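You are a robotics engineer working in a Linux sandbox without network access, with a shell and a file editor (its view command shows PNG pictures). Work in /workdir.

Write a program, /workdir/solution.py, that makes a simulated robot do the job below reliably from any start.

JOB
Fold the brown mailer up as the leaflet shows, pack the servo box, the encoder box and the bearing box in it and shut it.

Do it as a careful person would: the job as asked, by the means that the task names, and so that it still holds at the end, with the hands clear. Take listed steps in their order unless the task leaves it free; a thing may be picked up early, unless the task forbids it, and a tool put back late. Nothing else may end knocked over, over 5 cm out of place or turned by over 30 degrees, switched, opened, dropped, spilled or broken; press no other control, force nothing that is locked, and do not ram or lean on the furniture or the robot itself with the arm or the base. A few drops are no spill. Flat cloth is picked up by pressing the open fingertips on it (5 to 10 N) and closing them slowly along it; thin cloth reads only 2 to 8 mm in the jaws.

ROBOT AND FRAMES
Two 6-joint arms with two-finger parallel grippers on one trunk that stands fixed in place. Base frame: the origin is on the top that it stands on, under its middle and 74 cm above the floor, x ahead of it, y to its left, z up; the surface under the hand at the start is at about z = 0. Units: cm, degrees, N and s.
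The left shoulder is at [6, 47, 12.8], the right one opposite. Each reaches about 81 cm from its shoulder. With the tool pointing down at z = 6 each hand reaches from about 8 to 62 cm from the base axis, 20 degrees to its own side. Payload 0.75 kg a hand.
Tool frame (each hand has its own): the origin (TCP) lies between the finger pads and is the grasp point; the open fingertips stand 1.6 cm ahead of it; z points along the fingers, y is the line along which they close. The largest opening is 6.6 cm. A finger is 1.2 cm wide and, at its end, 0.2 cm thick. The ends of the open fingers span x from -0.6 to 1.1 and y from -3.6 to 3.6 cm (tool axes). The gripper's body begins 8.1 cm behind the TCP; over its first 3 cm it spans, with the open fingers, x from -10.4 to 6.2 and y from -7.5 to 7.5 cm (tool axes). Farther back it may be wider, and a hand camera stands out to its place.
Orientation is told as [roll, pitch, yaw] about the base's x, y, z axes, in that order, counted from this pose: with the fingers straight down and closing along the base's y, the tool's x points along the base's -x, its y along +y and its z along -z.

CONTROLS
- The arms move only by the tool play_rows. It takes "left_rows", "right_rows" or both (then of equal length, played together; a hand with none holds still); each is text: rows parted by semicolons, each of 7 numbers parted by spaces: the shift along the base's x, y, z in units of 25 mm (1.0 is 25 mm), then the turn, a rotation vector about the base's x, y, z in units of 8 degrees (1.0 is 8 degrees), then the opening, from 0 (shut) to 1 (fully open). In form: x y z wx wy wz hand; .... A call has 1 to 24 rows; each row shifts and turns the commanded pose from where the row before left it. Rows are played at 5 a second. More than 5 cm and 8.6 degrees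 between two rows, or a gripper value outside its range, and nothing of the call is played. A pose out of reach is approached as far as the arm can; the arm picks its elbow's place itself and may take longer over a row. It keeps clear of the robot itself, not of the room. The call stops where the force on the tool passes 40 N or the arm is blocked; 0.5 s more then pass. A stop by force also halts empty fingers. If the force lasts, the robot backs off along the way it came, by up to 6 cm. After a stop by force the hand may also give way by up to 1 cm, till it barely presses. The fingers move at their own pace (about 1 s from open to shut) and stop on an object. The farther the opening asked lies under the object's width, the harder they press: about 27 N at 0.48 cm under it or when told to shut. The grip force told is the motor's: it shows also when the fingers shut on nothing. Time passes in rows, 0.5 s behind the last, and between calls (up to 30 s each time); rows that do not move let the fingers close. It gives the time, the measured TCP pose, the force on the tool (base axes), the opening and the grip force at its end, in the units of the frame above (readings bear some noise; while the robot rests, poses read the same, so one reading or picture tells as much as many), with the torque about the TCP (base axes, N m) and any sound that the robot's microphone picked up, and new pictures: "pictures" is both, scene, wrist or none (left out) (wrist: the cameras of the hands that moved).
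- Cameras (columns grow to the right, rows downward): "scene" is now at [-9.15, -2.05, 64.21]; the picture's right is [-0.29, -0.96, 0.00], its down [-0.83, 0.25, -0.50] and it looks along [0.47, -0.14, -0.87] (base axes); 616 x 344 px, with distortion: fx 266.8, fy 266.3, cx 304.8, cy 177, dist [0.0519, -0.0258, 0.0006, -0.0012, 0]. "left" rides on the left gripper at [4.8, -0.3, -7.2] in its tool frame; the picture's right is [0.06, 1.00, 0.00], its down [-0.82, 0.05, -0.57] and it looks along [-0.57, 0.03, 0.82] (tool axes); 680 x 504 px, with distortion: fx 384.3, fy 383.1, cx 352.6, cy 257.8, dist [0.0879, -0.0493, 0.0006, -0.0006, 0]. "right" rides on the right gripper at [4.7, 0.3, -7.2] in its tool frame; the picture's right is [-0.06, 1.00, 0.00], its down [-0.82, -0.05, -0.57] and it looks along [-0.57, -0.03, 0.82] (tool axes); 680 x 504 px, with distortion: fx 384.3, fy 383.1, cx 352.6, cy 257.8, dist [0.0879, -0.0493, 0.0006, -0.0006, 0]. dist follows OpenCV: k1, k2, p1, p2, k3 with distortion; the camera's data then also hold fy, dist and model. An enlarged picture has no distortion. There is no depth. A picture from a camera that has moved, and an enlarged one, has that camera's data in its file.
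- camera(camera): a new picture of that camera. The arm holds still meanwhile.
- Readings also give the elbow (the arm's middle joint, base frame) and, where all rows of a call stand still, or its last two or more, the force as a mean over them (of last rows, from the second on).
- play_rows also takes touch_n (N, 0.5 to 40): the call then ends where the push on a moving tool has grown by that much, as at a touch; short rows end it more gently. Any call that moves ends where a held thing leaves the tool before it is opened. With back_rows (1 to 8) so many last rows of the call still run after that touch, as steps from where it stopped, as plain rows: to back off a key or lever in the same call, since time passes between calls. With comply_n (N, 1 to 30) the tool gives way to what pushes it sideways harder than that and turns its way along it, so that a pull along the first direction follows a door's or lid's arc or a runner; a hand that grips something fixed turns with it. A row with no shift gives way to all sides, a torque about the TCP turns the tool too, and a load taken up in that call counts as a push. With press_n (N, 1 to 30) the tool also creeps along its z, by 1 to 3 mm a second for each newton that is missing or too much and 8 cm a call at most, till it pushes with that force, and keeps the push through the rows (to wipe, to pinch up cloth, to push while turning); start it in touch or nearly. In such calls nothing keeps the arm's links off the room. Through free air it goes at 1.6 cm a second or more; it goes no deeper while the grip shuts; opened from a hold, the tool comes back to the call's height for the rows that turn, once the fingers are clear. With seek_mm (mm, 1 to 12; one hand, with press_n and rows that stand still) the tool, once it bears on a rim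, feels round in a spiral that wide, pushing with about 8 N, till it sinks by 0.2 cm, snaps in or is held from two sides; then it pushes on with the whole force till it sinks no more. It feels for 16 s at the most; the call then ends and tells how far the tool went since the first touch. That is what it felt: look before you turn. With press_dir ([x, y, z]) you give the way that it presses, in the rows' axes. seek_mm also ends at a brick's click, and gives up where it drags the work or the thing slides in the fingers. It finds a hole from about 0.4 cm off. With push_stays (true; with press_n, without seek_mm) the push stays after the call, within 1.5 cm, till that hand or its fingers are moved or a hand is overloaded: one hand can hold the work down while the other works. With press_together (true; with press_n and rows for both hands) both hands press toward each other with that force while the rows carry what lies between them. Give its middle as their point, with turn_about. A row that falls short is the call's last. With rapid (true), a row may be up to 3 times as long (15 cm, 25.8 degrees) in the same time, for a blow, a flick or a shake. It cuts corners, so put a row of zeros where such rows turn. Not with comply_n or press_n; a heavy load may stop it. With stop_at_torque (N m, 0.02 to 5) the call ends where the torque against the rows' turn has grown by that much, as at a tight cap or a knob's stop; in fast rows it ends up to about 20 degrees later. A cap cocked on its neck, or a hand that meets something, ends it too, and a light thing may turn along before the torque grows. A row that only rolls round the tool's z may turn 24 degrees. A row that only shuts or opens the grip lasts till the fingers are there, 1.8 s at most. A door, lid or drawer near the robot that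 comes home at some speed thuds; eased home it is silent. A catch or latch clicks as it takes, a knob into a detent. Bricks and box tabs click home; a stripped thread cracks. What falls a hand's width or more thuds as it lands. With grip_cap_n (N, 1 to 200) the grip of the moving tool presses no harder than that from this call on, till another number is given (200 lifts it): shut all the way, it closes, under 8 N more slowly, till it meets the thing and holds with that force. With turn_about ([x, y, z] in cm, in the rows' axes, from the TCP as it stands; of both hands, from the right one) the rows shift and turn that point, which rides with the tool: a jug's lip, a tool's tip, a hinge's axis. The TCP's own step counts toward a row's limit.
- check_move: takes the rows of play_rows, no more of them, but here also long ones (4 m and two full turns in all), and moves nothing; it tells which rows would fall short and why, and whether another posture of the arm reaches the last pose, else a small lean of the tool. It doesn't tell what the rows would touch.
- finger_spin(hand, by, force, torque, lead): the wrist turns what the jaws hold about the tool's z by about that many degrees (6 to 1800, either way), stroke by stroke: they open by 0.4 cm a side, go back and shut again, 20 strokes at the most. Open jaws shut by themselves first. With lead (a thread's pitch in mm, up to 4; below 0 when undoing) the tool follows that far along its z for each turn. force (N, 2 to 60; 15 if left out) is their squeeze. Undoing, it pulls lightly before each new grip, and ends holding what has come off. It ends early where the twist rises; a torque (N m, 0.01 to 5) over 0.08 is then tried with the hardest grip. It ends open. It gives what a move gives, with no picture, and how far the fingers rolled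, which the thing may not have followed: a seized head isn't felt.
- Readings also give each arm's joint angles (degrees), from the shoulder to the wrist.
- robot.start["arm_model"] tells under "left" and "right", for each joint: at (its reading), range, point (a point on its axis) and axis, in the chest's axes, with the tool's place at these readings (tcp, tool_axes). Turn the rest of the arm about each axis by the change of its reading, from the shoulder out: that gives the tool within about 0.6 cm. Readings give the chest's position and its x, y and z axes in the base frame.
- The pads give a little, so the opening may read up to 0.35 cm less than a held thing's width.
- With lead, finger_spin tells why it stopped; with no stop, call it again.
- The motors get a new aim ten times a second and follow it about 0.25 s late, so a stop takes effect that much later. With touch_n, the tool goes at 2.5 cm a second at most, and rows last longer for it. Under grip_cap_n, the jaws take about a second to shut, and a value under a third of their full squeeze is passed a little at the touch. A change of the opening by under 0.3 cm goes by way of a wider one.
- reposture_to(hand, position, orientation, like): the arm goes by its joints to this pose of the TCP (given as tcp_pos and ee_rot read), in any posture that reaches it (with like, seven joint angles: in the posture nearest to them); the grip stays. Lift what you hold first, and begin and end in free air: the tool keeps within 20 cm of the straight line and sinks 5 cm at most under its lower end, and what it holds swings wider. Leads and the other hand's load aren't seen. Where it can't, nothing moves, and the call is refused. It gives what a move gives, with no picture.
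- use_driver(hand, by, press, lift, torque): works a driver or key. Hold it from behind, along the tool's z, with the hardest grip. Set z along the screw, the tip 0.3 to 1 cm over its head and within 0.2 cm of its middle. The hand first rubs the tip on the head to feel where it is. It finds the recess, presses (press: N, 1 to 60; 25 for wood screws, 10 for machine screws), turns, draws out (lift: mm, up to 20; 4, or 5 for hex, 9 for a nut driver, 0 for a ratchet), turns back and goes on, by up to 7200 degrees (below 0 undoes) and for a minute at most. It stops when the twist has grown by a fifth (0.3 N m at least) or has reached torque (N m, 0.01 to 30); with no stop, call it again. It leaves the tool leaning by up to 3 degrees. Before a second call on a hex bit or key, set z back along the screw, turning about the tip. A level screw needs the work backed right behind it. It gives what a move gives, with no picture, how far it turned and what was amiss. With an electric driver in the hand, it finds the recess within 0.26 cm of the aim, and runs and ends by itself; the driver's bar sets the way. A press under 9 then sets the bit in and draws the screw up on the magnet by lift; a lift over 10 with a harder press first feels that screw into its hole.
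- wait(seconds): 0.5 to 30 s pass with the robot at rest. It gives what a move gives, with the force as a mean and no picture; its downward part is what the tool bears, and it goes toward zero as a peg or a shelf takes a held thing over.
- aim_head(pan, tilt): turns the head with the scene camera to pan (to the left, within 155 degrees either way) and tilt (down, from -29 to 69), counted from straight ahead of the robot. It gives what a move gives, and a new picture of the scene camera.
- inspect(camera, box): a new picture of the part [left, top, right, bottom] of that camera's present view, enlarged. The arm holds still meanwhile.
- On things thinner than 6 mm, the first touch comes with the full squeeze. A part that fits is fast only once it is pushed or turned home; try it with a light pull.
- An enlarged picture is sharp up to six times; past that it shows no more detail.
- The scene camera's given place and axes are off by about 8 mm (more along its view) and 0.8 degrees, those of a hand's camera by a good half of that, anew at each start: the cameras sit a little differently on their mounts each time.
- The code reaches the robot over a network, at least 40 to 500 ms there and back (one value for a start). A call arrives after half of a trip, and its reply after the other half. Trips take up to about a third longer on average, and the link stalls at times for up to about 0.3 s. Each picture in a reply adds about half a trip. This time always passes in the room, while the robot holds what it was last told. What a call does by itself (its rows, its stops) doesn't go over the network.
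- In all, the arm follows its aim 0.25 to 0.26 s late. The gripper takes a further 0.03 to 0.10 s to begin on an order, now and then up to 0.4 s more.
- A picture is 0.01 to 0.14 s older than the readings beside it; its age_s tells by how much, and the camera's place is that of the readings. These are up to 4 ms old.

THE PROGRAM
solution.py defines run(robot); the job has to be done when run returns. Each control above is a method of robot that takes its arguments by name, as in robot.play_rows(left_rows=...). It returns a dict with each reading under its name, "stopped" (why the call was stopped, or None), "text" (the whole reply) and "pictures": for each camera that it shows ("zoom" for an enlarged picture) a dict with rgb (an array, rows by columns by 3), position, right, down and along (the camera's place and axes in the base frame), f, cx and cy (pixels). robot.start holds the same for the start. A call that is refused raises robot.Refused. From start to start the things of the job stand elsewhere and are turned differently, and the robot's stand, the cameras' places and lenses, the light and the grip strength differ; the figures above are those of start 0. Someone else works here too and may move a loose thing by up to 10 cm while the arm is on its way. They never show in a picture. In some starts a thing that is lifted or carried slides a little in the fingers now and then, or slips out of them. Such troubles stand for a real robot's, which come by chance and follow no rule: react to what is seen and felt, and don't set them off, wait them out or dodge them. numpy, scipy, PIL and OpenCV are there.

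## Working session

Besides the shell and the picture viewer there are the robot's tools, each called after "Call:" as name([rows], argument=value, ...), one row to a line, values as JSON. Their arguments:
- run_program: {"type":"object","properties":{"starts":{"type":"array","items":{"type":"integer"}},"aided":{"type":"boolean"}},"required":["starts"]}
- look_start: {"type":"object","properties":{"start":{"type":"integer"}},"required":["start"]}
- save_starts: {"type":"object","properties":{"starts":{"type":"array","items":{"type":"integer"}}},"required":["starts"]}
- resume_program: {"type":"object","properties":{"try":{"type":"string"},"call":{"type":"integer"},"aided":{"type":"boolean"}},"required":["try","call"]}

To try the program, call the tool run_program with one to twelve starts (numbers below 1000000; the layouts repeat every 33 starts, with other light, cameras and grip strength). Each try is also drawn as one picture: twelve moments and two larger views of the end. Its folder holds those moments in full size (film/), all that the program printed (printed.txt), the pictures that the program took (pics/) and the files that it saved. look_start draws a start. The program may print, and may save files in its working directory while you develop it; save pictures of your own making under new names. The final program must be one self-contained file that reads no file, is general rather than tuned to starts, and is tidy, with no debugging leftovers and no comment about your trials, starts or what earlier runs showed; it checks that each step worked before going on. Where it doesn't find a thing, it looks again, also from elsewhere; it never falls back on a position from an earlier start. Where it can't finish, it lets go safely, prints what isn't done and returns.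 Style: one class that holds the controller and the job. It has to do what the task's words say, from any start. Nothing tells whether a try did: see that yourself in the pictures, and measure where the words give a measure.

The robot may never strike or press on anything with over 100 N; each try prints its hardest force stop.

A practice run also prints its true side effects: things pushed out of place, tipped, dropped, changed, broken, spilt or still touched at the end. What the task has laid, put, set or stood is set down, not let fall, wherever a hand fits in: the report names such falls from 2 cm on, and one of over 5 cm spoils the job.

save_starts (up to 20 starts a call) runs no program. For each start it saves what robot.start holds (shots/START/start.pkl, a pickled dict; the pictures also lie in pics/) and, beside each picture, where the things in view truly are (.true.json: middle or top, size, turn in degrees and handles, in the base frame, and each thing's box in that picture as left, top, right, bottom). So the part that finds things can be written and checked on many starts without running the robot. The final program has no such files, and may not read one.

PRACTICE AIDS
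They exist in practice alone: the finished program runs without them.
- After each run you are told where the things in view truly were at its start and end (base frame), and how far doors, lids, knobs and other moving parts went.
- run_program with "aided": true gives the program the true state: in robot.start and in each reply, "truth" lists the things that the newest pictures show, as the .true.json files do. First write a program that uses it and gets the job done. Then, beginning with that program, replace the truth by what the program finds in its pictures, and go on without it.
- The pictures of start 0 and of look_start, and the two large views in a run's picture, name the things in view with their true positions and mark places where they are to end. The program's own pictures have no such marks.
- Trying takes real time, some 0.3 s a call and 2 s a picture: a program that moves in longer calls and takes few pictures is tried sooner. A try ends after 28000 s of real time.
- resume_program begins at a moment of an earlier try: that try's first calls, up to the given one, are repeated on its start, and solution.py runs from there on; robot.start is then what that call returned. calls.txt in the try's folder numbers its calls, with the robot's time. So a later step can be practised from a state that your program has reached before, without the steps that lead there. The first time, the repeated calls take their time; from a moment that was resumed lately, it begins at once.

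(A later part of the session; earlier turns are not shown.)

```bash
cd /workdir && cat src/40_skills.py
```

```text
    # ---------------------------------------------------------------- handling the mailer

    def way(self, *direction):
        """A direction of the mailer's frame in the base frame."""
        return turn(Z, self.state["yaw"]) @ vec(*direction)

    def at(self, *place):
        """A place of the mailer's frame in the base frame."""
        return vec(self.state["x"], self.state["y"], 0) + self.way(*place)

    def slant(self, hand, bearing, elevation, roll):
        """Tool axes with the wrist at a bearing (from the mailer's front toward the hand's side) and an elevation."""
        flat = self.way(cos(bearing), SIDES[hand] * sin(bearing), 0)
        shaft, up = cos(elevation) * flat + sin(elevation) * Z, cos(elevation) * Z - sin(elevation) * flat
        return leaning(shaft, turn(shaft, SIDES[hand] * roll) @ up)

    def upright(self, hand, tip):
        """Tool axes that point down at a place, leaning toward the shoulder as far as the reach asks."""
        toward = (self.arms[hand].points[1] - tip) * vec(1, 1, 0)
        lean = np.interp(np.linalg.norm(toward), (20, 60), (-10, 35))
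        return leaning(cos(lean) * Z + sin(lean) * unit(toward), X)

    def attempt(self, what, step):
        """Takes a step and tells whether it went well. After a mishap the hands draw back."""
        try:
            step()
        except RuntimeError as trouble:
            print(f"Trying to {what}: {trouble}.")
            self.let_go()
            return False
        return True

    def ensure(self, what, done, act, measure, tries=3):
        """Acts and measures till something is done."""
        for _ in range(tries):
            if done():
                return
            self.attempt(what, act)
            if not self.attempt(what, measure):
                measure()
        if not done():
            raise RuntimeError(f"could not {what}")

    def let_go(self):
        """Sets down what the hands carry, frees the card and draws both hands clear."""
        for hand, arm in sorted(self.arms.items(), key=lambda item: item[1].pressing):
            for _ in range(2):
                try:
                    if arm.loaded:
                        self.set_down_anywhere(hand)
                    if arm.asked < 0.1 < arm.opening - 0.1 and not arm.pressing:
                        self.move(hand, (None, None, 3))
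                    if self.room(hand, arm.opening)(arm.q) < 2:
                        self.back_out(hand)
                    break
                except RuntimeError as trouble:
                    print(f"Drawing the {hand} hand back: {trouble}.")
        self.clear_hands()

    def clear_hands(self):
        """Takes both hands to their own sides. One that is hemmed in tries again when the other has gone."""
        for hand in 2 * HANDS:
            try:
                self.stand_by(hand)
            except RuntimeError as trouble:
                print(f"Taking the {hand} hand aside: {trouble}.")

    def press(self, poses, force, height, give=1.2):
        """Sets shut fingertips down on places, from a height, and presses.

        A soft arm creeps outward as it presses, so the hand is drawn in by some way as the force grows.
        """
        for hand, (place, tool) in poses.items():
            place = place + (0.6 * abs(tool[2, 0]) + 0.2 * abs(tool[2, 1])) * Z
            self.go(hand, place + height * Z, tool, 0)
            self.move(hand, place + 1.5 * Z, free=True)
            self.move(hand, place + 0.6 * Z, step=0.5, free=True)
        tips, reached = {hand: self.goal(hand)[0] for hand in poses}, 0
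        for push, count in ((6, 4), (3 + force / 2, 3), (force, 4)) if force > 6 else ((force, 12),):
            paths = {}
            for hand, tip in tips.items():
                inward = give / force * unit((self.arms[hand].points[1] - tip) * vec(1, 1, 0))
                paths[hand] = self.line(hand, [tip + inward * n for n in np.linspace(reached, push, count + 1)[1:]])
                self.arms[hand].pressing = True
            self.play(paths, press_n=push, press_dir=DOWN, push_stays=push == force)
            reached = push

    def pin(self, hand, spot, tool, height):
        """Holds the mailer down at a spot. A tightly folded arm is nearer its force limit, so it presses less."""
        arm = self.arms[hand]
        if arm.pin == spot:
            return
        for name in HANDS:
            if self.arms[name].pressing:
                self.stand_by(name)
        place = self.at(*spot, CARD)
        self.press({hand: (place, tool)}, np.interp(self.posture(hand, place, tool)[2], (135, 152), (20, 16)), height)
        arm.pin = spot
        if self.has_moved(1.5):
            raise RuntimeError("the mailer is no longer where it was")

    def drag(self, x, y, yaw):
        """Slides the blank to a place under the pressing fingertips of both hands."""
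        spots = {"left": (-1.5, 12.5), "right": (-1.5, -8.5)}

        def act():
            places = {hand: self.at(*spot, CARD) for hand, spot in spots.items()}
            self.press({hand: (place, self.upright(hand, place)) for hand, place in places.items()}, 5, 5, give=0.3)
            if self.has_moved(2):
                raise RuntimeError("the blank is no longer where it was")
            for _ in range(3):
                paths, start = {}, dict(self.state)
                count = 6 + 2.5 * max(abs(x - start["x"]), abs(y - start["y"]), abs(yaw - start["yaw"]) / 4)
                for hand, spot in spots.items():
                    lag, tips = self.goal(hand)[0] - self.at(*spot, 0), []
                    for share in eased(count):
                        middle = (1 - share) * self.at(0, 0, 0) + share * vec(x, y, 0)
                        tips.append(middle + turn(Z, (1 - share) * start["yaw"] + share * yaw) @ vec(*spot, 0) + lag)
                    paths[hand] = self.line(hand, [(tip, self.upright(hand, tip)) for tip in tips], step=9)
                self.play(paths, sliding=True, press_n=5, press_dir=DOWN)
                self.state.update(x=x, y=y, yaw=yaw)
                self.locate(others=[start])
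                if self.stands_at(x, y, yaw, 0.5):
                    break
            for hand in spots:
                self.back_out(hand, 4)

        self.ensure("slide the blank", lambda: self.stands_at(x, y, yaw, 1), act, self.locate, tries=4)

    def shift(self, x, y, yaw):
        """Slides the mailer to a place by its front wall. The pinch also sets that wall exactly upright."""
        self.stand_by("left")
        if self.arms["right"].pressing:
            self.back_out("right")
        tool = leaning(self.way(0, -sin(22), cos(22)), self.way(0, 1, 0))
        grip = self.at(WALL_X, -1 if self.state["right wing"] > 30 else -4, 3.8)
        above = grip + self.way(7 * cos(self.state["front"]), 0, 4.5)
        self.go("right", above + 3.5 * Z, tool, 4.5)
        self.move("right", above, free=True)
        self.move("right", grip, step=1)
        self.move("right", (grip, tool, 0))
        if not 0.05 < self.arms["right"].opening < 0.8:
            raise RuntimeError("the front wall is not between the fingers")
        self.state["front"] = 89.5
        self.locate()
        rot = turn(Z, yaw - self.state["yaw"])
        grip = vec(x, y, 0.1) + rot @ (grip - self.at(0, 0, 0))
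        self.move("right", (grip, rot @ tool), step=1)
        self.state.update(x=x, y=y, yaw=yaw)
        self.move("right", (None, None, 4))
        self.move("right", grip + 6 * Z, grip + self.way(2, 0, 8), step=1.5)
        self.stand_by("right")

    def carry(self, x, y, yaw, within):
        """Brings the mailer, once its walls are up, to a place."""
        self.ensure("move the mailer", lambda: self.stands_at(x, y, yaw, within), lambda: self.shift(x, y, yaw),
                    self.locate)

    def overfold(self, hand, pose_at, start, angle, seconds, wall=None):
        """Pushes a panel round to an angle and holds it there, adding gently what the soft arm falls short by."""
        def short():
            tip = self.pose(hand)[0]
            return angle - min(np.arange(angle - 40, angle + 20), key=lambda a: np.linalg.norm(pose_at(a)[0] - tip))

        asked = angle - 4
        self.move(hand, *map(pose_at, steps(start, asked, 7)), step=1)
        if wall and self.has_moved(2.5, {wall: (angle - 12, 10 if wall == "back" else 1)}):
            self.move(hand, *map(pose_at, steps(asked, 72, 8)), step=1.5)
            raise RuntimeError("the mailer slides from under the holding hand")
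        for _ in range(seconds // 5):
            while short() > 1 and asked < angle + 17 and np.linalg.norm(self.reply[hand + "_force"]) < 30:
                asked += 3
                self.move(hand, pose_at(asked))
            if short() < -3:
                asked -= 4
                self.move(hand, pose_at(asked))
            self.call("wait", seconds=5)
        self.move(hand, *map(pose_at, [*steps(asked, 112, 8), *steps(112, 72, 3)]), step=1.5)

    def round_crease(self, wall, radius, angle, y):
        """The place just outside the front or back wall when it stands at an angle."""
        outward = WALL_X + radius * cos(angle) + 0.55 * sin(angle)
        return self.at(outward if wall == "front" else -outward, y, CARD / 2 + radius * sin(angle) - 0.55 * cos(angle))

    # ---------------------------------------------------------------- front and back wall

    def scoop_pose(self, y, z):
        """The open left hand with its lower fingertip at a place beside the back wall's ear."""
        tool = leaning(self.way(0, cos(31), sin(31)), self.way(-1, 0, 0))
        return self.at(-11.6, y, z) + FULL_OPENING / 2 * tool[:, 1] * np.sign(tool[2, 1]), tool, FULL_OPENING

    def fork_pose(self, angle):
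        """The open left hand round the back wall's end, with its lower finger behind the wall."""
        inward, upward = between(angle, (14, 31, 0), (30, 23, 0), (45, 13, 4), (60, 2, 8), (75, -3, 12), (90, -5, 14),
                                 (110, -15, 16), (125, -24, 14))
        up, inside = self.way(-cos(angle), 0, sin(angle)), self.way(sin(angle), 0, cos(angle))
        tool = leaning(cos(upward) * (self.way(0, cos(inward), 0) + sin(inward) * inside) + sin(upward) * up, up)
        gap = 0.15 + max(0, 2 * np.tan(np.radians(inward - 5)))
        lower = self.at(-WALL_X, 8.5, CARD / 2) + 5.9 * up - gap * inside
        return lower + FULL_OPENING / 2 * tool[:, 1] * np.sign(tool[:, 1] @ inside), tool, FULL_OPENING

    def lift_back_wall(self):
        """Tips the blank over the table's edge, gets a finger under its rear and swings the back wall up."""
        self.drag(self.edge - 4.5, np.interp(self.edge, (34, 39), (-19.5, -17)), 0)
        self.go("left", *self.scoop_pose(21, 12), bend=-1)
        self.move("left", self.scoop_pose(19.5, 3), free=True)
        self.move("left", self.scoop_pose(18, 0.7), step=1, free=True)
        place = self.at(9, 2, 0.45)
        self.go("right", place + 8 * Z, leaning(self.way(0.3, -0.45, 0.83), self.way(1, 0.2, 0)), 0)
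        self.move("right", place + Z, free=True)
        wanted = place[2] - (place[0] - self.edge) * np.tan(np.radians(11))
        depth = wanted - 0.2
        for _ in range(4):
            self.move("right", vec(*place[:2], depth), step=0.3)
            miss = self.pose("right")[0][2] - wanted
            if miss < 0.1:
                break
            depth -= min(0.6, 1.5 * miss)
        self.move("left", self.scoop_pose(12.5, 0.7), step=0.7)
        self.move("right", place + Z, step=0.4)
        self.move("right", place + 4 * Z, free=True)
        self.state["left back ear"] = 20
        self.pin("right", (0, 4), leaning(self.way(0.55, -0.45, 0.7), self.way(1, 0.5, 0)), 3)
        self.move("left", self.fork_pose(14), step=0.7)
        self.move("left", *map(self.fork_pose, steps(14, 120, 5)), step=1)
        self.call("wait", seconds=20)
        self.move("left", *map(self.fork_pose, steps(120, 52, 10)), step=1.5)
        tip = self.goal("left")[0]
        self.move("left", tip + self.way(0, 12, 1.5), tip + self.way(-6, 16, 8), free=True)
        self.back_out("right", 3)

    def back_wall_pose(self, angle):
        """The shut left hand behind the back wall."""
        *shaft, housing, y = between(angle, (52, -0.25, 0.95, 0.2, -0.2, 9.3), (65, -0.3, 0.94, 0.15, -0.3, 9.3),
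                                     (78, -0.4, 0.9, 0.15, -0.5, 9.3), (90, -0.55, 0.8, 0.2, -0.5, 9),
                                     (100, -0.65, 0.7, 0.3, -0.3, 6), (112, -0.65, 0.65, 0.4, 0, 2),
                                     (140, -0.55, 0.62, 0.55, 0, 2))
        return self.round_crease("back", 6.5, angle, y), leaning(self.way(*shaft), self.way(housing, 0, 1)), 0

    def fold_back_wall(self, angle):
        """Folds the raised back wall far over, from behind."""
        if self.state["x"] > self.edge - 7.5:
            self.drag(*between(self.edge, (33, 24.3, -11, -12), (41, 31.3, -17, -2)))
        self.pin("right", (2.5, -16), self.slant("right", 80, 48, 30), 4)
        start = min(self.state["back"] - 10, 58)
        tip, tool, _ = self.back_wall_pose(start)
        self.go("left", tip + self.way(-3, 13, 2), tool, 0, bend=-1)
        self.move("left", tip + self.way(-3, 10, 0.5), free=True)
        self.move("left", tip + self.way(-2, 5, 0.5), tip, step=1.5)
        self.overfold("left", self.back_wall_pose, start, angle, 30, "back")
        tip = self.goal("left")[0]
        self.move("left", tip + self.way(-2.5, 3, 0), tip + self.way(-4, 10, 0), tip + self.way(-3, 16, 3), free=True)

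    def front_wall_pose(self, angle):
        """The shut right hand before the front wall."""
        shaft = between(angle, (80, 0.5, -0.7, 0.52), (100, 0.45, -0.6, 0.66))
        return self.round_crease("front", 5.6, angle, 8.5), leaning(self.way(*shaft), self.way(0, 1, 1)), 0

    def fold_front_wall(self, angle):
        """Hooks the front wall from below where it overhangs the table, and folds it far over."""
        self.pin("left", (-1.5, 16.3), self.slant("left", 85, 58, 90), 5)
        start = max(self.state["front"] - 25, 0)
        tip, tool, _ = self.front_wall_pose(start)
        if start < 15:
            self.go("right", self.at(15.8, 8.5, 8), tool, 0)
            self.move("right", self.at(15.8, 8.5, 0), self.at(15.3, 8.5, -2.8), free=True)
            self.move("right", self.at(12.6, 8.5, -2.5), self.at(12.3, 8.5, 0), step=0.5)
        else:
            self.go("right", tip + self.way(4, -2, 3), tool, 0)
        self.overfold("right", self.front_wall_pose, start, angle, 30, "front")
        self.back_out("right", 8)

    def raise_walls(self):
        """Step 2 of the leaflet: the back wall and the front wall stand up."""
        def measure_back(expected):
            ears = {f"{hand} back ear": (-15, 15) if expected > 70 else (3, 4) for hand in HANDS}
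            self.locate({"back": (expected, 20), **ears}, [dict(back=angle) for angle in (0, 25, 45, 65, 80, 100)])

        def measure_front():
< truncated lines 281-315 >
...ose_at, start, 150, 20)
        tip = self.goal(hand)[0]
        self.move(hand, tip + self.way(0, 4 * side, 2), tip + self.way(0, 8 * side, 8), free=True)
        self.state[name] = 90

    def pin_floor(self, hand):
        """Holds the mailer down by its floor, between the standing walls."""
        self.pin(hand, (0.5, 4 * SIDES[hand]), self.slant(hand, 60, 72, 135), 11)

    def measure_end(self, hand):
        """Measures the walls and the ears at one end of the mailer."""
        ears = [f"{hand} {wall} ear" for wall in WALLS]
        angles = {name: (self.state[name], 10 if name in WALLS else 20) for name in (*WALLS, *ears)}
        guesses = [{ear: angle} for ear in ears for angle in (-75, -40, -10, 30, 60, 90)]
        self.locate(angles, guesses, hand, self.at(0, 10 * SIDES[hand], 3))

    def fold_ears(self):
        """Step 3 of the leaflet: the four ears turn in."""
        def left_out(hand):
            return [wall for wall in WALLS if self.state[f"{hand} {wall} ear"] < 65]

        def fold(hand):
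            self.carry(*self.end_place(hand, min(self.edge - 4.2, 31)), within=2)
            self.pin_floor(OTHER[hand])
            self.measure_end(hand)
            for wall in left_out(hand):
                self.fold_ear(hand, wall)

        for hand in HANDS:
            self.ensure(f"fold the {hand} ears in", lambda: not left_out(hand), lambda: fold(hand),
                        lambda: self.measure_end(hand))

    def square_walls(self):
        """Sets the front and back wall upright again, after their ears have pulled them outward."""
        if self.state["back"] < 88:
            self.pin_floor("left")
            self.go("right", self.at(-10.5, -19, 7), self.slant("right", 98, 22, 60), 0)
            self.move("right", self.at(-10.5, -14, 5), self.at(-10.5, -9.3, 5), free=True)
            self.move("right", self.at(-6.9, -9.3, 5), step=0.5)
            self.call("wait", seconds=10)
            self.move("right", self.at(-10, -9.3, 5), step=0.3)
            self.move("right", self.at(-10, -14, 5), self.at(-10, -19, 7), free=True)
            self.state["back"] = 91
        self.shift(*self.end_place("right", self.edge - 4.2))

    def side_pose(self, hand, angle):
        """The shut hand outside a side wall that is still straight."""
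        radius, x, bearing, elevation = between(angle, (0, 13.4, 5.2, 50, 25), (25, 13.2, 4.5, 55, 22),
                                                (50, 12.3, 2.5, 80, 15), (70, 11, 1, 90, 15), (90, 9.6, 1, 90, 15))
        y, z = SIDE_Y + radius * cos(angle) + 0.4 * sin(angle), CARD / 2 + radius * sin(angle) - 0.4 * cos(angle)
        return self.at(x, SIDES[hand] * y, z), self.slant(hand, bearing, elevation, 90), 0

    def roll_pose(self, hand, angle):
        """One finger keeps the outer wall upright while the other turns the inner wall over by an angle."""
        top = vec(SIDE_Y - 0.66 * sin(angle / 2), 7.48 + 0.66 * cos(angle / 2))
        inner = top + 4.5 * vec(-sin(angle), cos(angle)) + 0.2 * vec(cos(angle), sin(angle))
        elevation = np.interp(angle, (0, 45, 90, 120, 135), (14, 32, 62, 84, 90))
        opening = np.clip((11 - inner[0]) / sin(elevation), 0, 6.5)
        y, z = inner + opening / 2 * vec(sin(elevation), -cos(elevation))
        return self.at(1, SIDES[hand] * y, z), self.slant(hand, 90, elevation, 90), opening

    def hook_side(self, hand):
        """Hooks a side panel from below where it overhangs the table, and raises it."""
        side, start = SIDES[hand], self.state[f"{hand} outer"] - 15
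        if start < 15:
            start = 0
            self.go(hand, self.at(9, 27 * side, 8), self.side_pose(hand, 0)[1], 0)
            self.move(hand, self.at(9, 27 * side, 0), self.at(8.3, 26.5 * side, -2.6), free=True)
            self.move(hand, self.at(5.3, 24.3 * side, -2.6), self.at(5.2, 24.2 * side, 0), step=0.6)
        else:
            self.go(hand, *self.side_pose(hand, start))
        self.move(hand, *(self.side_pose(hand, angle) for angle in steps(start, 80, 5)), step=1.2)

    def roll_side(self, hand):
        """Raises a side wall, rolls its inner half over the ears and presses its tabs into the floor."""
        side, other, self.clicks = SIDES[hand], OTHER[hand], 0
        self.carry(*self.end_place(hand, self.edge - 4.2), within=0.8)
        self.pin(other, (1, -4.2 * side), self.slant(other, 60, 80, 150), 12)
        rolled = self.state[f"{hand} top"] + self.state[f"{hand} inner"]
        start = min(rolled - 40, 90) if rolled > 50 else 0
        tip, tool, opening = self.roll_pose(hand, start)
        if start:
            self.go(hand, tip + self.way(0, 9 * side, 1), tool, opening)
        else:
            self.hook_side(hand)
            self.move(hand, (tip + self.way(0, 1.5 * side, 0), tool, opening), STAY, step=1)
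        self.move(hand, tip, *(self.roll_pose(hand, angle) for angle in steps(start, 145, 5)), step=1)
        tool = self.slant(hand, 90, 90, 90)
        self.move(hand, (self.at(1, 9.3 * side, 1.5), tool, 3.9), step=0.5)
        self.move(hand, *((self.at(1, y * side, z), tool, opening) for y, z, opening in
                          ((9.7, 1.6, 3), (10.1, 1.7, 2), (10.4, 1.9, 1), (10.5, 2, 0), (10.5, 2, 0))), step=0.3)
        self.rub_down(hand)
        self.move(hand, self.at(1.5, 10.5 * side, 7), self.at(2.5, 10.5 * side, 10), free=True)
        self.state.update({f"{hand} outer": 90, f"{hand} top": 80, f"{hand} inner": 98})
        self.stand_by(other)

    def rub_down(self, hand):
        """Strokes down a pinched side wall with a light grip, which draws the tabs into their slots, and lets go."""
        side = SIDES[hand]
        for _ in range(3):
            self.move(hand, self.at(1, 10.5 * side, 2.4), STAY, STAY, step=0.5, grip_cap_n=2)
            self.move(hand, STAY, STAY, self.at(1, 10.5 * side, 0.1), STAY, step=0.2, grip_cap_n=4)
            if self.clicks >= 2:
                break
        self.move(hand, (self.at(1, 10.5 * side, 0.8), None, 1.3), grip_cap_n=200)
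        self.move(hand, (None, None, 4))

    def lock_side(self, hand, x, force):
        """Presses on a rolled side wall's top, which clicks its tabs home."""
        self.press({hand: (self.at(x, 10.4 * SIDES[hand], 7.75), self.slant(hand, 60, 82, 150))}, force, 2.5, give=0.6)
        self.back_out(hand, 3)

    def measure_side(self, hand):
        """Measures a side wall. Unless its tabs hold, the outer wall springs well back."""
        names = [f"{hand} {part}" for part in ("outer", "top", "inner")]
        guesses = [dict(zip(names, angles)) for angles in ((0, 0, 0), (40, 0, 0), (45, 25, 25), (52, 42, 67))]
        self.locate(dict(zip(names, ((90, 15), (81, 8), (99, 10)))), guesses, hand, self.at(0, 11 * SIDES[hand], 4))
        if self.state[names[0]] > 80:
            self.state.update(zip(names[1:], (81, 99)))

    def raise_side(self, hand):
        """Rolls a side wall, and presses on it at one place after another till both tabs have clicked."""
        def stands():
            return self.state[f"{hand} outer"] > 80

        def act():
            if stands():
                self.lock_side(hand, *presses.pop(0))
            else:
                self.roll_side(hand)

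        presses = [(2, 10), (3.5, 14), (-2, 14)]
        self.ensure(f"lock the {hand} side wall", lambda: stands() and (self.clicks >= 2 or not presses), act,
                    lambda: self.measure_side(hand), tries=7)

    def raise_sides(self):
        """Steps 4 and 5 of the leaflet: the side walls stand up, and roll over the ears till their tabs lock."""
        self.ensure("set the walls upright", lambda: all(self.state[wall] > 86 for wall in WALLS), self.square_walls,
                    lambda: self.measure_end("right"))
        self.raise_side("right")
        self.raise_side("left")
        self.state.update({name: 90 for name in PANELS if name.endswith("ear")}, front=90, back=91)

    # ---------------------------------------------------------------- the lid

    def wing_pose(self, hand, angle):
        """The open hand beside the lid, with its front fingertip outside a wing that stands at an angle."""
        x, y, opening = between(angle, (-25, -2.5, 5, 6.6), (0, 2.6, 5, 6.6), (30, 4.8, 4.2, 6.6), (60, 5.6, 2.2, 6.6),
                                (90, 5, -0.4, 6.4), (120, 4.3, -2.6, 5), (150, 2.6, -4, 3.1), (180, 0.4, -4.7, 1))
        tool = self.slant(hand, np.interp(angle, (0, 90), (100, 90)), 20, 180)
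        forward_way = tool[:, 1] * np.sign(tool[:, 1] @ self.way(1, 0, 0))
        return self.at(x - WALL_X, SIDES[hand] * (WING_Y + y), 13) - opening / 2 * forward_way, tool, opening

    def fold_wing(self, hand, angle):
        """Folds one of the lid's wings in to an angle and holds it there."""
        outward = self.way(0, SIDES[hand], 0)
        tip, tool, _ = self.wing_pose(hand, -25)
        self.go(hand, tip + 6 * outward + 2 * Z, tool, FULL_OPENING)
        self.move(hand, tip + 3 * outward, free=True)
        self.move(hand, tip, *(self.wing_pose(hand, a) for a in steps(-25, angle, 10)), step=1)
        self.call("wait", seconds=20)
        self.move(hand, *(self.wing_pose(hand, a) for a in steps(angle, 70, 10)), step=1)
        tip = self.goal(hand)[0]
        self.move(hand, tip + 4 * outward, tip + 8 * outward + 3 * Z, free=True)

    def tuck_pose(self, angle, opening=0, distance=0):
        """The right hand on the tuck flap, or a distance back from it, when the flap stands at an angle."""
        state = {**self.state, "tuck": angle}
        rot = panel_pose(state, "tuck")[0]
        shaft = rot @ unit([-1, -1, 0])
        return on_panel(state, "tuck", TUCK_X - 1.3, -5) + distance * shaft, leaning(shaft, -rot[:, 0]), opening

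    def fold_tuck(self):
        """Pinches the tuck flap and bends it past square, which leaves it springy enough to hold the lid."""
        start = self.state["tuck"]
        self.go("right", *self.tuck_pose(start, 4, 12))
        self.move("right", self.tuck_pose(start, 4, 8), free=True)
        self.move("right", self.tuck_pose(start, 4), step=1.2)
        self.move("right", (None, None, 0))
        self.move("right", *map(self.tuck_pose, steps(start, 112, 5)), step=1)
        self.call("wait", seconds=10)
        self.move("right", *map(self.tuck_pose, steps(112, 62, 5)), step=1)
        self.move("right", (None, None, 3))
        self.move("right", self.tuck_pose(62, 3, 11), step=1.5)

    def fold_lid_flaps(self):
        """Step 6 of the leaflet: the lid's two wings and its tuck flap turn in."""
        def steady(hand):
            if hand == "left":
                self.carry(27, -4, -20, within=2)
                self.pin("right", (2, -1), self.slant("right", 60, 80, 150), 12)
            else:
                self.carry(26, 2, 20, within=2)
                self.pin("left", (2, 4.5), self.slant("left", 30, 76, 150), 10)

        def measure_wing(hand):
            name = f"{hand} wing"
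            guesses = [{name: angle} for angle in (0, 40, 70, 85, 105)]
            self.locate({name: (93, 15), "lid": (0, 3)}, guesses, hand, self.at(-2, 9 * SIDES[hand], 14))

        def measure_tuck():
            self.locate({"tuck": (60, 20), "lid": (0, 3)}, [dict(tuck=angle) for angle in (0, 30, 80)])

        def turn_wing_in(hand):
            angles = iter((155, 163, 170))
            self.ensure(f"fold the {hand} wing in", lambda: self.state[f"{hand} wing"] > 81,
                        lambda: (steady(hand), self.fold_wing(hand, next(angles))), lambda: measure_wing(hand))

        turn_wing_in("left")
        self.ensure("fold the tuck flap", lambda: self.state["tuck"] > 45,
                    lambda: (steady("right"), self.fold_tuck()), measure_tuck)
        turn_wing_in("right")

    def corner_pose(self, lid, tuck, slope=None):
        """The right hand astride the tuck's crease, one fingertip on the tuck and one on or over the lid.

        With a slope for the line between the fingertips, the hand is wide open and only the one on the lid touches.
        """
        state = {**self.state, "back": 90, "lid": lid, "tuck": tuck}
        rear, front = on_panel(state, "lid", TUCK_X + 4.3, 0, -0.25), on_panel(state, "tuck", TUCK_X - 4.3, 0, -0.25)
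        span = front - rear
        if slope is not None or span[2] > 0:
            span = FULL_OPENING * self.way(cos(slope or 0), 0, sin(slope or 0))
        opening, right = min(np.linalg.norm(span), FULL_OPENING), self.way(0, -1, 0)
        tool = leaning(cos(14) * np.cross(right, unit(span)) + sin(14) * right, -right)
        return (front - opening / 2 * unit(span) if slope is None else rear + span / 2), tool, opening

    def lower_lid(self):
        """While the left hand backs the mailer, the right one leads the tuck inside and presses the lid home."""
        if self.state["lid"] < 20:
            self.carry(*PACKING_PLACE, within=1.5)
        stop = self.at(-7.1, 0, 4.5)
        self.go("left", stop + self.way(-3.5, 12, 3), self.slant("left", 122, 26, 95), 0)
        self.move("left", stop + self.way(-2, 3, 0), stop + self.way(-1.2, 0, 0), free=True)
        self.move("left", stop, step=0.4)
        self.locate()
        lid, tuck = self.state["lid"], self.state["tuck"]
        legs = [[(lid, tuck), (4, 70), (8, 78), (14, 85), (20, 90)], [(27, 93), (35, 95), (42, 97)],
                [(45, 102), (48, 110), (50, 116)], [(54, 117), (57, 117)], [(61, 117), (66, 114)],
                [(68, 110, -24), (71, 105, -12), (76, 100, -2)], [(85, 95, 6), (95, 90, 10)]]
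        if lid > 65 and tuck > 80:
            legs = [[(lid, tuck, -2)], legs[-1]]
        legs = [[(max(angle, lid), *rest) for angle, *rest in leg] for leg in legs]
        tip, tool, opening = self.corner_pose(*legs[0][0])
        self.go("right", tip + 4.5 * Z, tool, opening)
        self.move("right", tip + 2 * Z, free=True)
        lag = np.zeros(3)
        for leg in legs:
            poses = [self.corner_pose(*angles) for angles in leg]
            self.move("right", *((tip + lag, tool, opening) for tip, tool, opening in poses), step=0.6)
            lag += 0.6 * (poses[-1][0] - self.pose("right")[0])
        self.call("wait", seconds=20)
        self.move("right", self.goal("right")[0] + 3 * Z, step=0.3)
        self.state.update(lid=91, tuck=89)
        self.back_out("right", 6)
        self.move("left", stop + self.way(-2, 3, 0), stop + self.way(-3.5, 12, 3), free=True)

    def shut(self):
        """Step 7 of the leaflet: the lid shuts with its wings and its tuck inside."""
        def measure():
            self.stand_by("left")
            ajar = ((0, 62), (20, 65), (38, 68), (56, 55), (70, 102), (80, 97))
            guesses = [dict(lid=lid, tuck=tuck) for lid, tuck in ajar]
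            self.locate({"lid": (91, 15), "tuck": (89, 15)}, guesses, "right", self.at(3, -3, 7))

        self.ensure("shut the lid", lambda: self.state["lid"] > 85.5 and self.state["tuck"] > 80, self.lower_lid,
                    measure)
```

```bash
cd /workdir && sed -n 275,320p src/40_skills.py; cat src/50_boxes.py src/90_run.py
```

```text
        """Step 2 of the leaflet: the back wall and the front wall stand up."""
        def measure_back(expected):
            ears = {f"{hand} back ear": (-15, 15) if expected > 70 else (3, 4) for hand in HANDS}
            self.locate({"back": (expected, 20), **ears}, [dict(back=angle) for angle in (0, 25, 45, 65, 80, 100)])

        def measure_front():
            ears = {f"{hand} front ear": (-20, 15) for hand in HANDS}
            self.locate({"front": (88, 20), **ears}, [dict(front=angle) for angle in (0, 30, 55, 75, 100)],
                        "right", self.at(6, -7, 3))

        self.ensure("lift the back wall", lambda: self.state["back"] > 35, self.lift_back_wall,
                    lambda: measure_back(55))
        for wall, fold, measure in (("back", self.fold_back_wall, lambda: measure_back(88)),
                                    ("front", self.fold_front_wall, measure_front)):
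            angles = iter((152, 157, 162))
            self.ensure(f"fold the {wall} wall up", lambda: self.state[wall] > 76, lambda: fold(next(angles)), measure)

    # ---------------------------------------------------------------- ears and side walls

    def end_place(self, hand, x):
        """The mailer's place at a distance ahead where one hand can work on the end on its side."""
        return x, -0.6 * SIDES[hand] * (35.3 - x), -3 * SIDES[hand]

    def fold_ear(self, hand, wall):
        """Folds one ear far in. It is pushed low at first, or its wall would lean and wedge it on the side panel."""
        name, side, ahead = f"{hand} {wall} ear", SIDES[hand], 1 if wall == "front" else -1
        leans, start = self.state[wall], min(self.state[name], 0) - 24
        bearings = (55, 65, 70, 85, 100) if wall == "front" else (92, 92, 90, 82, 62)

        def pose_at(angle):
            state = {**self.state, name: angle, wall: np.interp(angle, (0, 40, 100, 150), (leans, 90, 90, 84))}
            height = np.interp(angle, (0, 70), (1.6, 3))
            tool = self.slant(hand, np.interp(angle, (-60, -20, 20, 90, 150), bearings), 40, 90)
            return on_panel(state, name, ahead * (WALL_X + height), side * (EAR_Y + 5), -0.7), tool, 0

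        tip, tool, _ = pose_at(start)
        outward = self.way(-ahead * sin(start + 24), side * cos(start + 24), 0)
        self.go(hand, tip + 4 * outward + 8 * Z, tool, 0)
        self.move(hand, tip + 4 * outward + Z, tip + 3 * outward, free=True)
        self.move(hand, tip, step=1)
        self.overfold(hand, pose_at, start, 150, 20)
        tip = self.goal(hand)[0]
        self.move(hand, tip + self.way(0, 4 * side, 2), tip + self.way(0, 8 * side, 8), free=True)
        self.state[name] = 90

    def pin_floor(self, hand):

    # ---------------------------------------------------------------- the small boxes

    def find_box(self, name, view):
        """Finds a small box on the table: in a view of it all, in an enlarged one, or else with the hands' cameras."""
        middle, half = ((self.edge - 12) / 2, 0), ((self.edge + 12) / 2, 60)
        box = self.spot_box(view, name, middle, half, least=0.35)
        if box and box.likeness < 0.7:
            box = self.spot_box(self.look_at([box.place]), name, box.place, (12, 12))
        spots = [(hand, vec(x, y * SIDES[hand], 0)) for x, y in ((28, 24), (10, 24), (28, 44)) for hand in HANDS]
        while spots and not box:
            hand, spot = spots.pop(0)
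            ways = [vec(0.3, 0, 1), vec(0, 0.3, 1), vec(0, -0.3, 1), vec(0.5, -0.3 * SIDES[hand], 1)]
            box = self.spot_box(self.peer(hand, spot, ways, 34), name, middle, half)
            self.stand_by(hand)
        if not box:
            raise RuntimeError(f"the {name} is not found")
        return box

    def find_boxes(self, names):
        """Finds small boxes by their names, with the hands out of the camera's way."""
        self.clear_hands()
        view = self.look("scene")
        return {name: self.find_box(name, view) for name in names}

    def grasp_pose(self, hand, box, leans):
        """The easiest pose for taking a box by its long sides, with the hand leaning along it."""
        tip = box.place + 0.55 * Z
        tools = [(lean, leaning(cos(lean) * Z + sin(lean) * heading + sway * np.cross(Z, heading), heading), sway)
                 for heading in (turn(Z, box.yaw + half_turn) @ X for half_turn in (0, 180))
                 for lean in leans for sway in (0, -0.14, 0.14)]
        _, tool, _ = max(tools, key=lambda t: min(self.ease(hand, tip + 2 * Z, t[1], FULL_OPENING), 3)
                         - abs(t[0]) / 60 - 4 * abs(t[2]) - np.linalg.norm(to_rotvec(t[1] @ leaning(Z, X).T)) / 400)
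        return tip, tool

    def draw_out(self, hand, name, box):
        """Slides a box that lies too near an arm's base to be grasped outward, under the fingertips."""
        outward = (box.place - self.arms[hand].points[1]) * vec(1, 1, 0)
        distance, outward = np.linalg.norm(outward), unit(outward)
        box = self.spot_box(self.peer(hand, box.place, [Z + 0.6 * outward], 22), name, box.place, (12, 12))
        if box is None:
            raise RuntimeError(f"the {name} is no longer where it was")
        place, shift = box.place + max(13.6 - distance, -0.4) * outward + 1.5 * Z, 7 * unit(outward + X)
        tools = [leaning(cos(15) * Z + sin(15) * outward, turn(Z, yaw) @ X) for yaw in range(0, 360, 45)]
        self.press({hand: (place, max(tools, key=lambda tool: self.ease(hand, place + Z, tool, 0)))}, 8, 6, give=0)
        slide = [self.goal(hand)[0] + share * shift for share in eased(24)]
        self.move(hand, *slide, sliding=True, press_n=8, press_dir=DOWN)
        self.back_out(hand, 4)
        box.place = box.place + shift
        return box

    def pick(self, hand, name, box, leans):
        """Picks a box up, looking again on the way down in case it has been moved."""
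        for _ in range(4):
            tip, tool = self.grasp_pose(hand, box, leans)
            near_base = np.linalg.norm(tip - self.arms[hand].points[1]) < 23.5
            if near_base and (name in self.missed or self.ease(hand, tip + 2 * Z, tool, FULL_OPENING) < 1):
                box = self.draw_out(hand, name, box)
                tip, tool = self.grasp_pose(hand, box, leans)
            self.missed.add(name)
            self.go(hand, tip + tool @ vec(2.5, 0, -9), tool, FULL_OPENING)
            for back in (9, 3.5):
                self.move(hand, (tip + tool @ vec(2.5 * (back > 5), 0, -back), tool), free=True)
                seen = self.spot_box(self.look(hand), name, box.place, (12, 12))
                if seen is None:
                    raise RuntimeError(f"the {name} is no longer where it was")
                twist = (seen.yaw - box.yaw + 90) % 180 - 90
                moved = np.linalg.norm(seen.place - box.place) > 2 or abs(twist) > 12
                box, tip, tool = seen, seen.place + 0.55 * Z, turn(Z, twist) @ tool
                if moved:
                    break
            if not moved:
                break
        self.move(hand, (tip - 2.5 * tool[:, 2], tool), free=True)
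        self.move(hand, tip, step=0.7)
        self.move(hand, (tip, tool, 0))
        if abs(self.arms[hand].opening - BOXES[name].width) > 0.7:
            self.move(hand, (tip, tool, FULL_OPENING))
            raise RuntimeError(f"the {name} is not between the fingers")
        self.arms[hand].loaded = True
        self.missed.discard(name)
        self.move(hand, tip + 4.5 * Z, step=1.5, free=True)
        return tool

    def set_down(self, hand, tip, spare):
        """Lowers the box in a hand to a place and opens the fingers by some way."""
        arm = self.arms[hand]
        if arm.opening < 2:
            arm.loaded = False
            raise RuntimeError("the box has slipped from the fingers")
        self.move(hand, tip + 1.2 * Z, step=1.2)
        self.move(hand, tip, step=0.4)
        arm.loaded = False
        self.move(hand, (None, None, min(arm.opening + spare, FULL_OPENING)))

    def set_down_anywhere(self, hand):
        """Puts a carried box down below the hand, or farther off if the table ends there or card is in the way."""
        arm = self.arms[hand]
        tip, tool = self.pose(hand)
        if arm.opening < 2:
            arm.loaded = False
            return
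        height = 0.55
        if self.over_floor(tip, (2.5, 7)):
            height += CARD
        elif tip[2] > 3 and (tip[0] > self.edge - 4 or cdist([tip[:2]], self.rim()[:, :2]).min() < 7):
            tip = vec(24, 32 * SIDES[hand], 6)
            self.go(hand, tip, tool)
        self.set_down(hand, vec(*tip[:2], height), 0.8)

    def over_floor(self, place, half):
        """Whether a place lies over the middle of the mailer's floor, within a half length and width."""
        return np.all(np.abs((place - self.at(0, 0, 0)) @ turn(Z, self.state["yaw"]))[:2] < half)

    def clear_table(self):
        """Moves the boxes that lie where the blank will be worked on to the table's front corners."""
        def is_aside(box):
            return box.place[0] > 17 and (box.place[1] > 38 or box.place[1] < -49)

        def move_one():
            name = max((name for name in boxes if not is_aside(boxes[name])), key=lambda name: boxes[name].place[0])
            hand = "left" if boxes[name].place[1] > 0 else "right"
            taken = [box.place for other, box in boxes.items() if other != name] + list(self.rim())
            places = [vec(x, y, 0) for x, y in PARKING_PLACES if y * SIDES[hand] > 0]
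            place = max(places, key=lambda place: min(cdist([place], taken).min(), 8.5))
            tool = self.pick(hand, name, boxes[name], (0, 15, -15, 30, -30))
            heading = np.degrees(np.arctan2(tool[0, 1], -tool[1, 1]))
            turns = [turn(Z, yaw - heading) @ tool for yaw in range(0, 360, 180)]
            tool = max(turns, key=lambda axes: self.ease(hand, place + 2.5 * Z, axes, FULL_OPENING))
            self.go(hand, place + 5 * Z, tool)
            self.set_down(hand, place + 0.55 * Z, 1.5)
            self.back_out(hand, 6)

        def measure():
            boxes.update(self.find_boxes(BOXES))
            self.locate()

        boxes = self.find_boxes(BOXES)
        self.ensure("clear the boxes away", lambda: all(map(is_aside, boxes.values())), move_one, measure, tries=7)

    def stow(self, name):
        """Picks a box up and lays it in its place on the mailer's floor, coming in under the tuck flap."""
        box, slot = self.find_boxes([name])[name], BOXES[name]
        hand = "left" if box.place[1] > self.state["y"] else "right"
        self.pick(hand, name, box, (16,))
        tool = leaning(self.way(sin(16), -sin(slot.lean), cos(16)), self.way(1, 0, 0))
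        tip = self.at(0.5, slot.slot, 0.85 + 0.02 * abs(slot.lean))
        beside, over_rim = self.at(5.5, 18 * SIDES[hand], 11), self.at(5.5, 6 * SIDES[hand], 10)
        under_tuck, above = tip + self.way(1.5, 0, 9), tip + 7 * Z
        self.go(hand, beside, tool)
        if self.has_moved(1):
            raise RuntimeError("the mailer is no longer where it was")
        self.move(hand, over_rim, under_tuck, above, free=True)
        self.set_down(hand, tip, 0.8)
        self.move(hand, above, under_tuck, step=1.5)
        self.note_packed(self.look(hand))
        self.move(hand, over_rim, beside, free=True)
        self.stand_by(hand)

    def note_packed(self, view):
        """Notes the boxes that a view shows on the mailer's floor."""
        for name in BOXES:
            box = self.spot_box(view, name, self.at(0, 0, 0), (7, 11), CARD)
            if box and self.over_floor(box.place, (5, 8.5)):
                self.packed.add(name)

    def pack(self):
        """Lays the three boxes side by side in the mailer."""
        def measure(name):
            self.locate()
            if name not in self.packed:
                ways = [self.way(0.45, 0.3, 1), self.way(0.4, 0.5, 1)]
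                self.note_packed(self.peer("left", self.at(0, 0, 0), ways, 24))
                self.stand_by("left")

        self.carry(*PACKING_PLACE, within=1.5)
        self.stand_by("right")
        for name in BOXES:
            self.ensure(f"pack the {name}", lambda: name in self.packed, lambda: self.stow(name),
                        lambda: measure(name), tries=4)

    # ---------------------------------------------------------------- the job

    def prepare(self):
        """Finds the blank and the table's edge, and brings the cameras and the arms to agree."""
        if not any(self.attempt("find the blank", lambda: (self.find_blank(), self.calibrate())) for _ in range(3)):
            raise RuntimeError("could not find the blank")

    def run(self):
        """Does the job stage by stage. Where a stage cannot be done, it lets go and tells what is left."""
        stages = [("finding the mailer", self.prepare), ("making room on the table", self.clear_table),
                  ("raising the front and back wall", self.raise_walls), ("folding the ears", self.fold_ears),
                  ("locking the side walls", self.raise_sides), ("folding the lid's flaps", self.fold_lid_flaps),
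                  ("packing the boxes", self.pack), ("shutting the lid", self.shut)]
        try:
            while stages:
                stages[0][1]()
                stages.pop(0)
            self.clear_hands()
            print("The mailer is folded, packed and shut.")
        except Exception as trouble:
            print(f"Stopped, {trouble}. Not done: {', '.join(name for name, _ in stages)}.")
            self.let_go()


def run(robot):
    """Does the whole job with a robot."""
    MailerJob(robot).run()
```

```bash
cd /workdir && cat tools/cl.py tools/show.py | head -80; python3 tools/cl.py 069_start67 318 368
```

```text
"""cl.py RUN a b : logged calls with tips in the (true) mailer frame, miss from goal, force"""
exec(open('/workdir/tools/lib.py').read())
np.set_printoptions(precision=1,floatmode='fixed')
R=Run(sys.argv[1]); J=R.job(int(sys.argv[2])); last={}
f=lambda v,p=1:' '.join('%.*f'%(p,x) for x in v)
for e in R.log:
    if int(sys.argv[2])<=e['n']<=int(sys.argv[3]):
        T={**e['state'],**e['true']}; out=[]
        for h,(q,g,op,off) in e['arms'].items():
            if h+'_rows' in e['args'] or e['call']=='wait' and h+'_force' in e:
                a=J.arms[h]; a.q,a.goal=q,g; tip=J.pose(h)[0]; Rm=turn(Z,T['yaw'])
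                out.append('%s[%s] miss[%s] F[%s] op%.1f'%(h[0],f((tip-vec(T['x'],T['y'],0))@Rm),f((tip-J.goal(h)[0])@Rm),f(np.array(e[h+'_force'])@Rm,0),op))
        ch=['%s=%.*f'%(k.replace('left ','L').replace('right ','R').replace(' ear','E'),k in'xy',v) for k,v in e['true'].items() if last and abs(v-last.get(k,v))>(.25 if k in 'xy' else 1.5)]
        for k,v in e['true'].items():
            if k not in last or abs(v-last[k])>(.25 if k in 'xy' else 1.5): last[k]=v
        print(e['n'],'/'.join(w[:9] for w in e['who']),e['call'] if e['call']!='play_rows' else e['args'].get('press_n',''),*out,*ch,'STOP' if e.get('stopped') else '',e.get('heard') or '')
"""show.py RUN call [call...] [w=600] : pictures of logged calls, side by side, with the estimated (blue) model -> view/s.png"""
exec(open('/workdir/tools/lib.py').read())
args=[a for a in sys.argv[1:] if '=' not in a]; opt=dict(a.split('=') for a in sys.argv[1:] if '=' in a)
R=Run(args[0]); ims=[]
for n in map(int,args[1:]):
    e=R.at(n)
    if not e['pictures']: e=next(x for x in R.log if x['n']>=n and x['pictures'])
    J=R.job(e['n']); view,rgb=R.view(J,e)
    st=R.next_state(e['n']) if opt.get('m','est')=='est' else {**e['state'],**e['true']}
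    im=rgb if opt.get('m')=='0' else draw(J,view,rgb,st); w=int(opt.get('w',600)); im=cv2.resize(im,(w,int(w*im.shape[0]/im.shape[1])),interpolation=cv2.INTER_AREA)
    cv2.putText(im,str(e['n']),(4,16),0,.55,(255,255,0),2); ims.append(im)
c=int(opt.get('c',2)); h=max(i.shape[0] for i in ims); ims=[np.pad(i,((0,h-i.shape[0]),(0,0),(0,0))) for i in ims]; ims+=[0*ims[0]]*(-len(ims)%min(c,len(ims)))
cv2.imwrite('/workdir/view/s.png',np.vstack([np.hstack(ims[i:i+c]) for i in range(0,len(ims),c)])[...,::-1])
318 press/pin 13.0 l[0.4 4.4 0.4] miss[0.3 -0.5 -0.7] F[6 -9 12] op0.0  
319 press/pin 20.0 l[0.4 4.4 0.4] miss[0.6 -1.0 -0.7] F[4 -4 25] op0.0  
320 look/look_at inspect  
321 go/peer  r[5.0 -21.0 13.8] miss[-0.1 -0.1 0.1] F[-14 -3 -1] op6.6  
322 look/peer camera  
323 look/look_at inspect  
324 go/fold_ear  r[-13.5 -15.9 9.0] miss[0.0 0.1 -0.1] F[10 8 -3] op0.0  
325 fold_ear/fold  r[-13.0 -15.1 1.1] miss[-0.1 0.0 0.0] F[-5 -7 6] op0.0  
326 fold_ear/fold  r[-13.0 -12.5 0.8] miss[-0.7 -0.2 -0.3] F[-16 -17 8] op0.0 x=31.5 yaw=5 back=92 RbackE=-48  
327 overfold/fold_ear  r[-3.0 -9.3 3.2] miss[0.1 -0.1 -0.0] F[-10 -9 5] op0.0 x=31.8 back=78 RbackE=112 Rwing=75  
328 overfold/fold_ear  r[-4.5 -6.7 3.4] miss[0.2 -0.2 -0.0] F[-10 -9 3] op0.0 back=73 RbackE=150 Rwing=99  
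329 overfold/fold_ear  r[-4.8 -6.4 3.4] miss[0.2 -0.1 -0.0] F[-9 -10 4] op0.0 RbackE=154 Rwing=101  
330 overfold/fold_ear  r[-5.0 -6.2 3.5] miss[0.2 -0.1 0.0] F[-8 -9 3] op0.0 back=71 RbackE=157  
331 overfold/fold_ear wait l[0.4 4.4 0.3] miss[1.1 -1.0 -0.7] F[1 4 25] op0.0 r[-5.0 -6.0 3.5] miss[0.2 0.0 0.0] F[-5 -7 3] op0.0  
332 overfold/fold_ear wait l[0.4 4.4 0.3] miss[1.1 -1.0 -0.7] F[1 4 26] op0.0 r[-5.0 -6.0 3.5] miss[0.2 0.1 0.0] F[-4 -5 4] op0.0 Rwing=103  
333 overfold/fold_ear wait l[0.4 4.4 0.3] miss[1.1 -1.0 -0.7] F[0 6 25] op0.0 r[-5.0 -5.9 3.5] miss[0.1 0.1 0.0] F[-2 -4 3] op0.0  
334 overfold/fold_ear wait l[0.4 4.4 0.3] miss[1.1 -1.0 -0.7] F[-0 6 25] op0.0 r[-5.0 -5.9 3.5] miss[0.1 0.2 0.0] F[-1 -3 2] op0.0  
335 overfold/fold_ear  r[-3.4 -12.4 3.2] miss[0.1 0.0 0.0] F[12 7 -8] op0.0 RbackE=95 Rwing=61  
336 fold_ear/fold  r[-4.0 -20.5 11.1] miss[-0.1 -0.0 -0.0] F[0 2 -8] op0.0  
337 go/fold_ear  r[11.7 -16.4 9.9] miss[-0.1 0.0 0.0] F[-19 -5 -1] op0.0  
338 fold_ear/fold  r[11.3 -15.5 1.9] miss[-0.0 0.1 0.1] F[3 -1 5] op0.0  
339 fold_ear/fold  r[9.9 -12.9 2.2] miss[0.2 0.1 0.4] F[21 7 -6] op0.0 RfrontE=-29  
340 overfold/fold_ear  r[0.6 -9.4 3.4] miss[0.1 -0.0 0.2] F[2 -2 -8] op0.0 front=87 RfrontE=104  
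341 overfold/fold_ear  r[2.4 -6.7 3.5] miss[-0.0 0.0 -0.0] F[-10 -9 4] op0.0 front=82 RfrontE=133  
342 overfold/fold_ear  r[2.7 -6.5 3.4] miss[0.0 0.1 -0.0] F[-10 -8 4] op0.0 RfrontE=136  
343 overfold/fold_ear wait l[0.4 4.3 0.3] miss[1.1 -1.0 -0.7] F[-0 5 25] op0.0 r[2.8 -6.5 3.5] miss[0.1 0.2 0.0] F[-6 -5 3] op0.0  
344 overfold/fold_ear wait l[0.4 4.3 0.4] miss[1.1 -1.1 -0.7] F[-0 5 24] op0.0 r[2.8 -6.4 3.5] miss[0.2 0.2 0.0] F[-5 -4 3] op0.0 RfrontE=138  
345 overfold/fold_ear wait l[0.4 4.3 0.4] miss[1.1 -1.1 -0.7] F[-0 4 25] op0.0 r[2.9 -6.4 3.4] miss[0.2 0.2 -0.0] F[-4 -3 2] op0.0  
346 overfold/fold_ear wait l[0.4 4.3 0.4] miss[1.1 -1.1 -0.7] F[-1 5 25] op0.0 r[2.9 -6.4 3.4] miss[0.3 0.2 -0.1] F[-2 -3 2] op0.0  
347 overfold/fold_ear  r[0.8 -12.7 3.0] miss[0.1 -0.0 -0.1] F[-13 -4 3] op0.0 RfrontE=81  
348 fold_ear/fold  r[0.3 -20.7 11.1] miss[0.1 0.0 -0.0] F[1 2 -8] op0.0  
349 go/peer  r[3.3 -21.3 13.7] miss[0.1 -0.1 -0.1] F[-13 -1 -0] op6.5  
350 look/peer camera  
351 look/look_at inspect  
352 go/square_wa  r[-10.4 -18.9 6.9] miss[-0.1 0.0 -0.1] F[9 2 -10] op0.0  
353 square_wa/attempt  r[-10.4 -9.2 5.0] miss[0.1 0.0 -0.0] F[-5 -7 6] op0.0  
354 square_wa/attempt  r[-7.3 -9.2 4.9] miss[-0.5 -0.0 -0.1] F[-17 -11 10] op0.0 back=92  
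355 square_wa/attempt wait l[0.3 4.3 0.4] miss[1.2 -1.1 -0.7] F[1 6 25] op0.0 r[-7.3 -9.3 4.9] miss[-0.4 0.0 -0.1] F[-12 -10 8] op0.0  
356 square_wa/attempt  r[-10.0 -9.4 4.9] miss[0.0 -0.0 -0.1] F[9 5 -10] op0.0  
357 square_wa/attempt  r[-10.1 -18.9 6.8] miss[-0.1 0.1 -0.2] F[9 6 -9] op0.0  
358 back_out/stand_by 1 l[0.5 4.4 0.4] miss[0.8 -0.8 -0.7] F[-1 4 7] op0.0 x=31.5 yaw=7  
359 back_out/stand_by  l[0.0 4.8 0.5] miss[-0.6 0.6 -1.4] F[-1 2 -10] op0.0 y=2.8  
360 back_out/stand_by  l[1.5 7.2 9.1] miss[-0.3 0.2 -1.2] F[-1 1 -9] op0.0  
361 go/stand_by  l[1.5 39.3 20.8] miss[0.0 -0.0 -0.2] F[12 -5 5] op0.0  
362 go/shift  r[0.2 -12.7 11.8] miss[-0.1 -0.1 -0.0] F[-19 -8 -5] op4.5 x=34.4 y=10.7 yaw=24 Rwing=68  
363 shift/square_wa  r[0.2 -12.7 8.4] miss[-0.0 0.1 0.1] F[3 1 5] op4.5 Rwing=64  
364 shift/square_wa  r[-0.8 -12.5 3.8] miss[-0.0 0.1 0.0] F[2 0 6] op4.5 y=11.0 Rwing=62  
365 shift/square_wa  r[-0.8 -12.6 4.0] miss[0.0 0.1 0.2] F[20 9 -2] op0.0  
366 back_out/let_go  r[-1.7 -16.0 12.4] miss[0.1 -0.1 0.3] F[0 1 -7] op0.0  
367 go/stand_by  r[-27.4 -45.8 20.8] miss[0.0 0.1 -0.2] F[10 -3 4] op0.0  
368 go/peer  r[-8.1 -28.5 13.7] miss[0.1 -0.0 -0.0] F[-13 0 1] op6.6  
```

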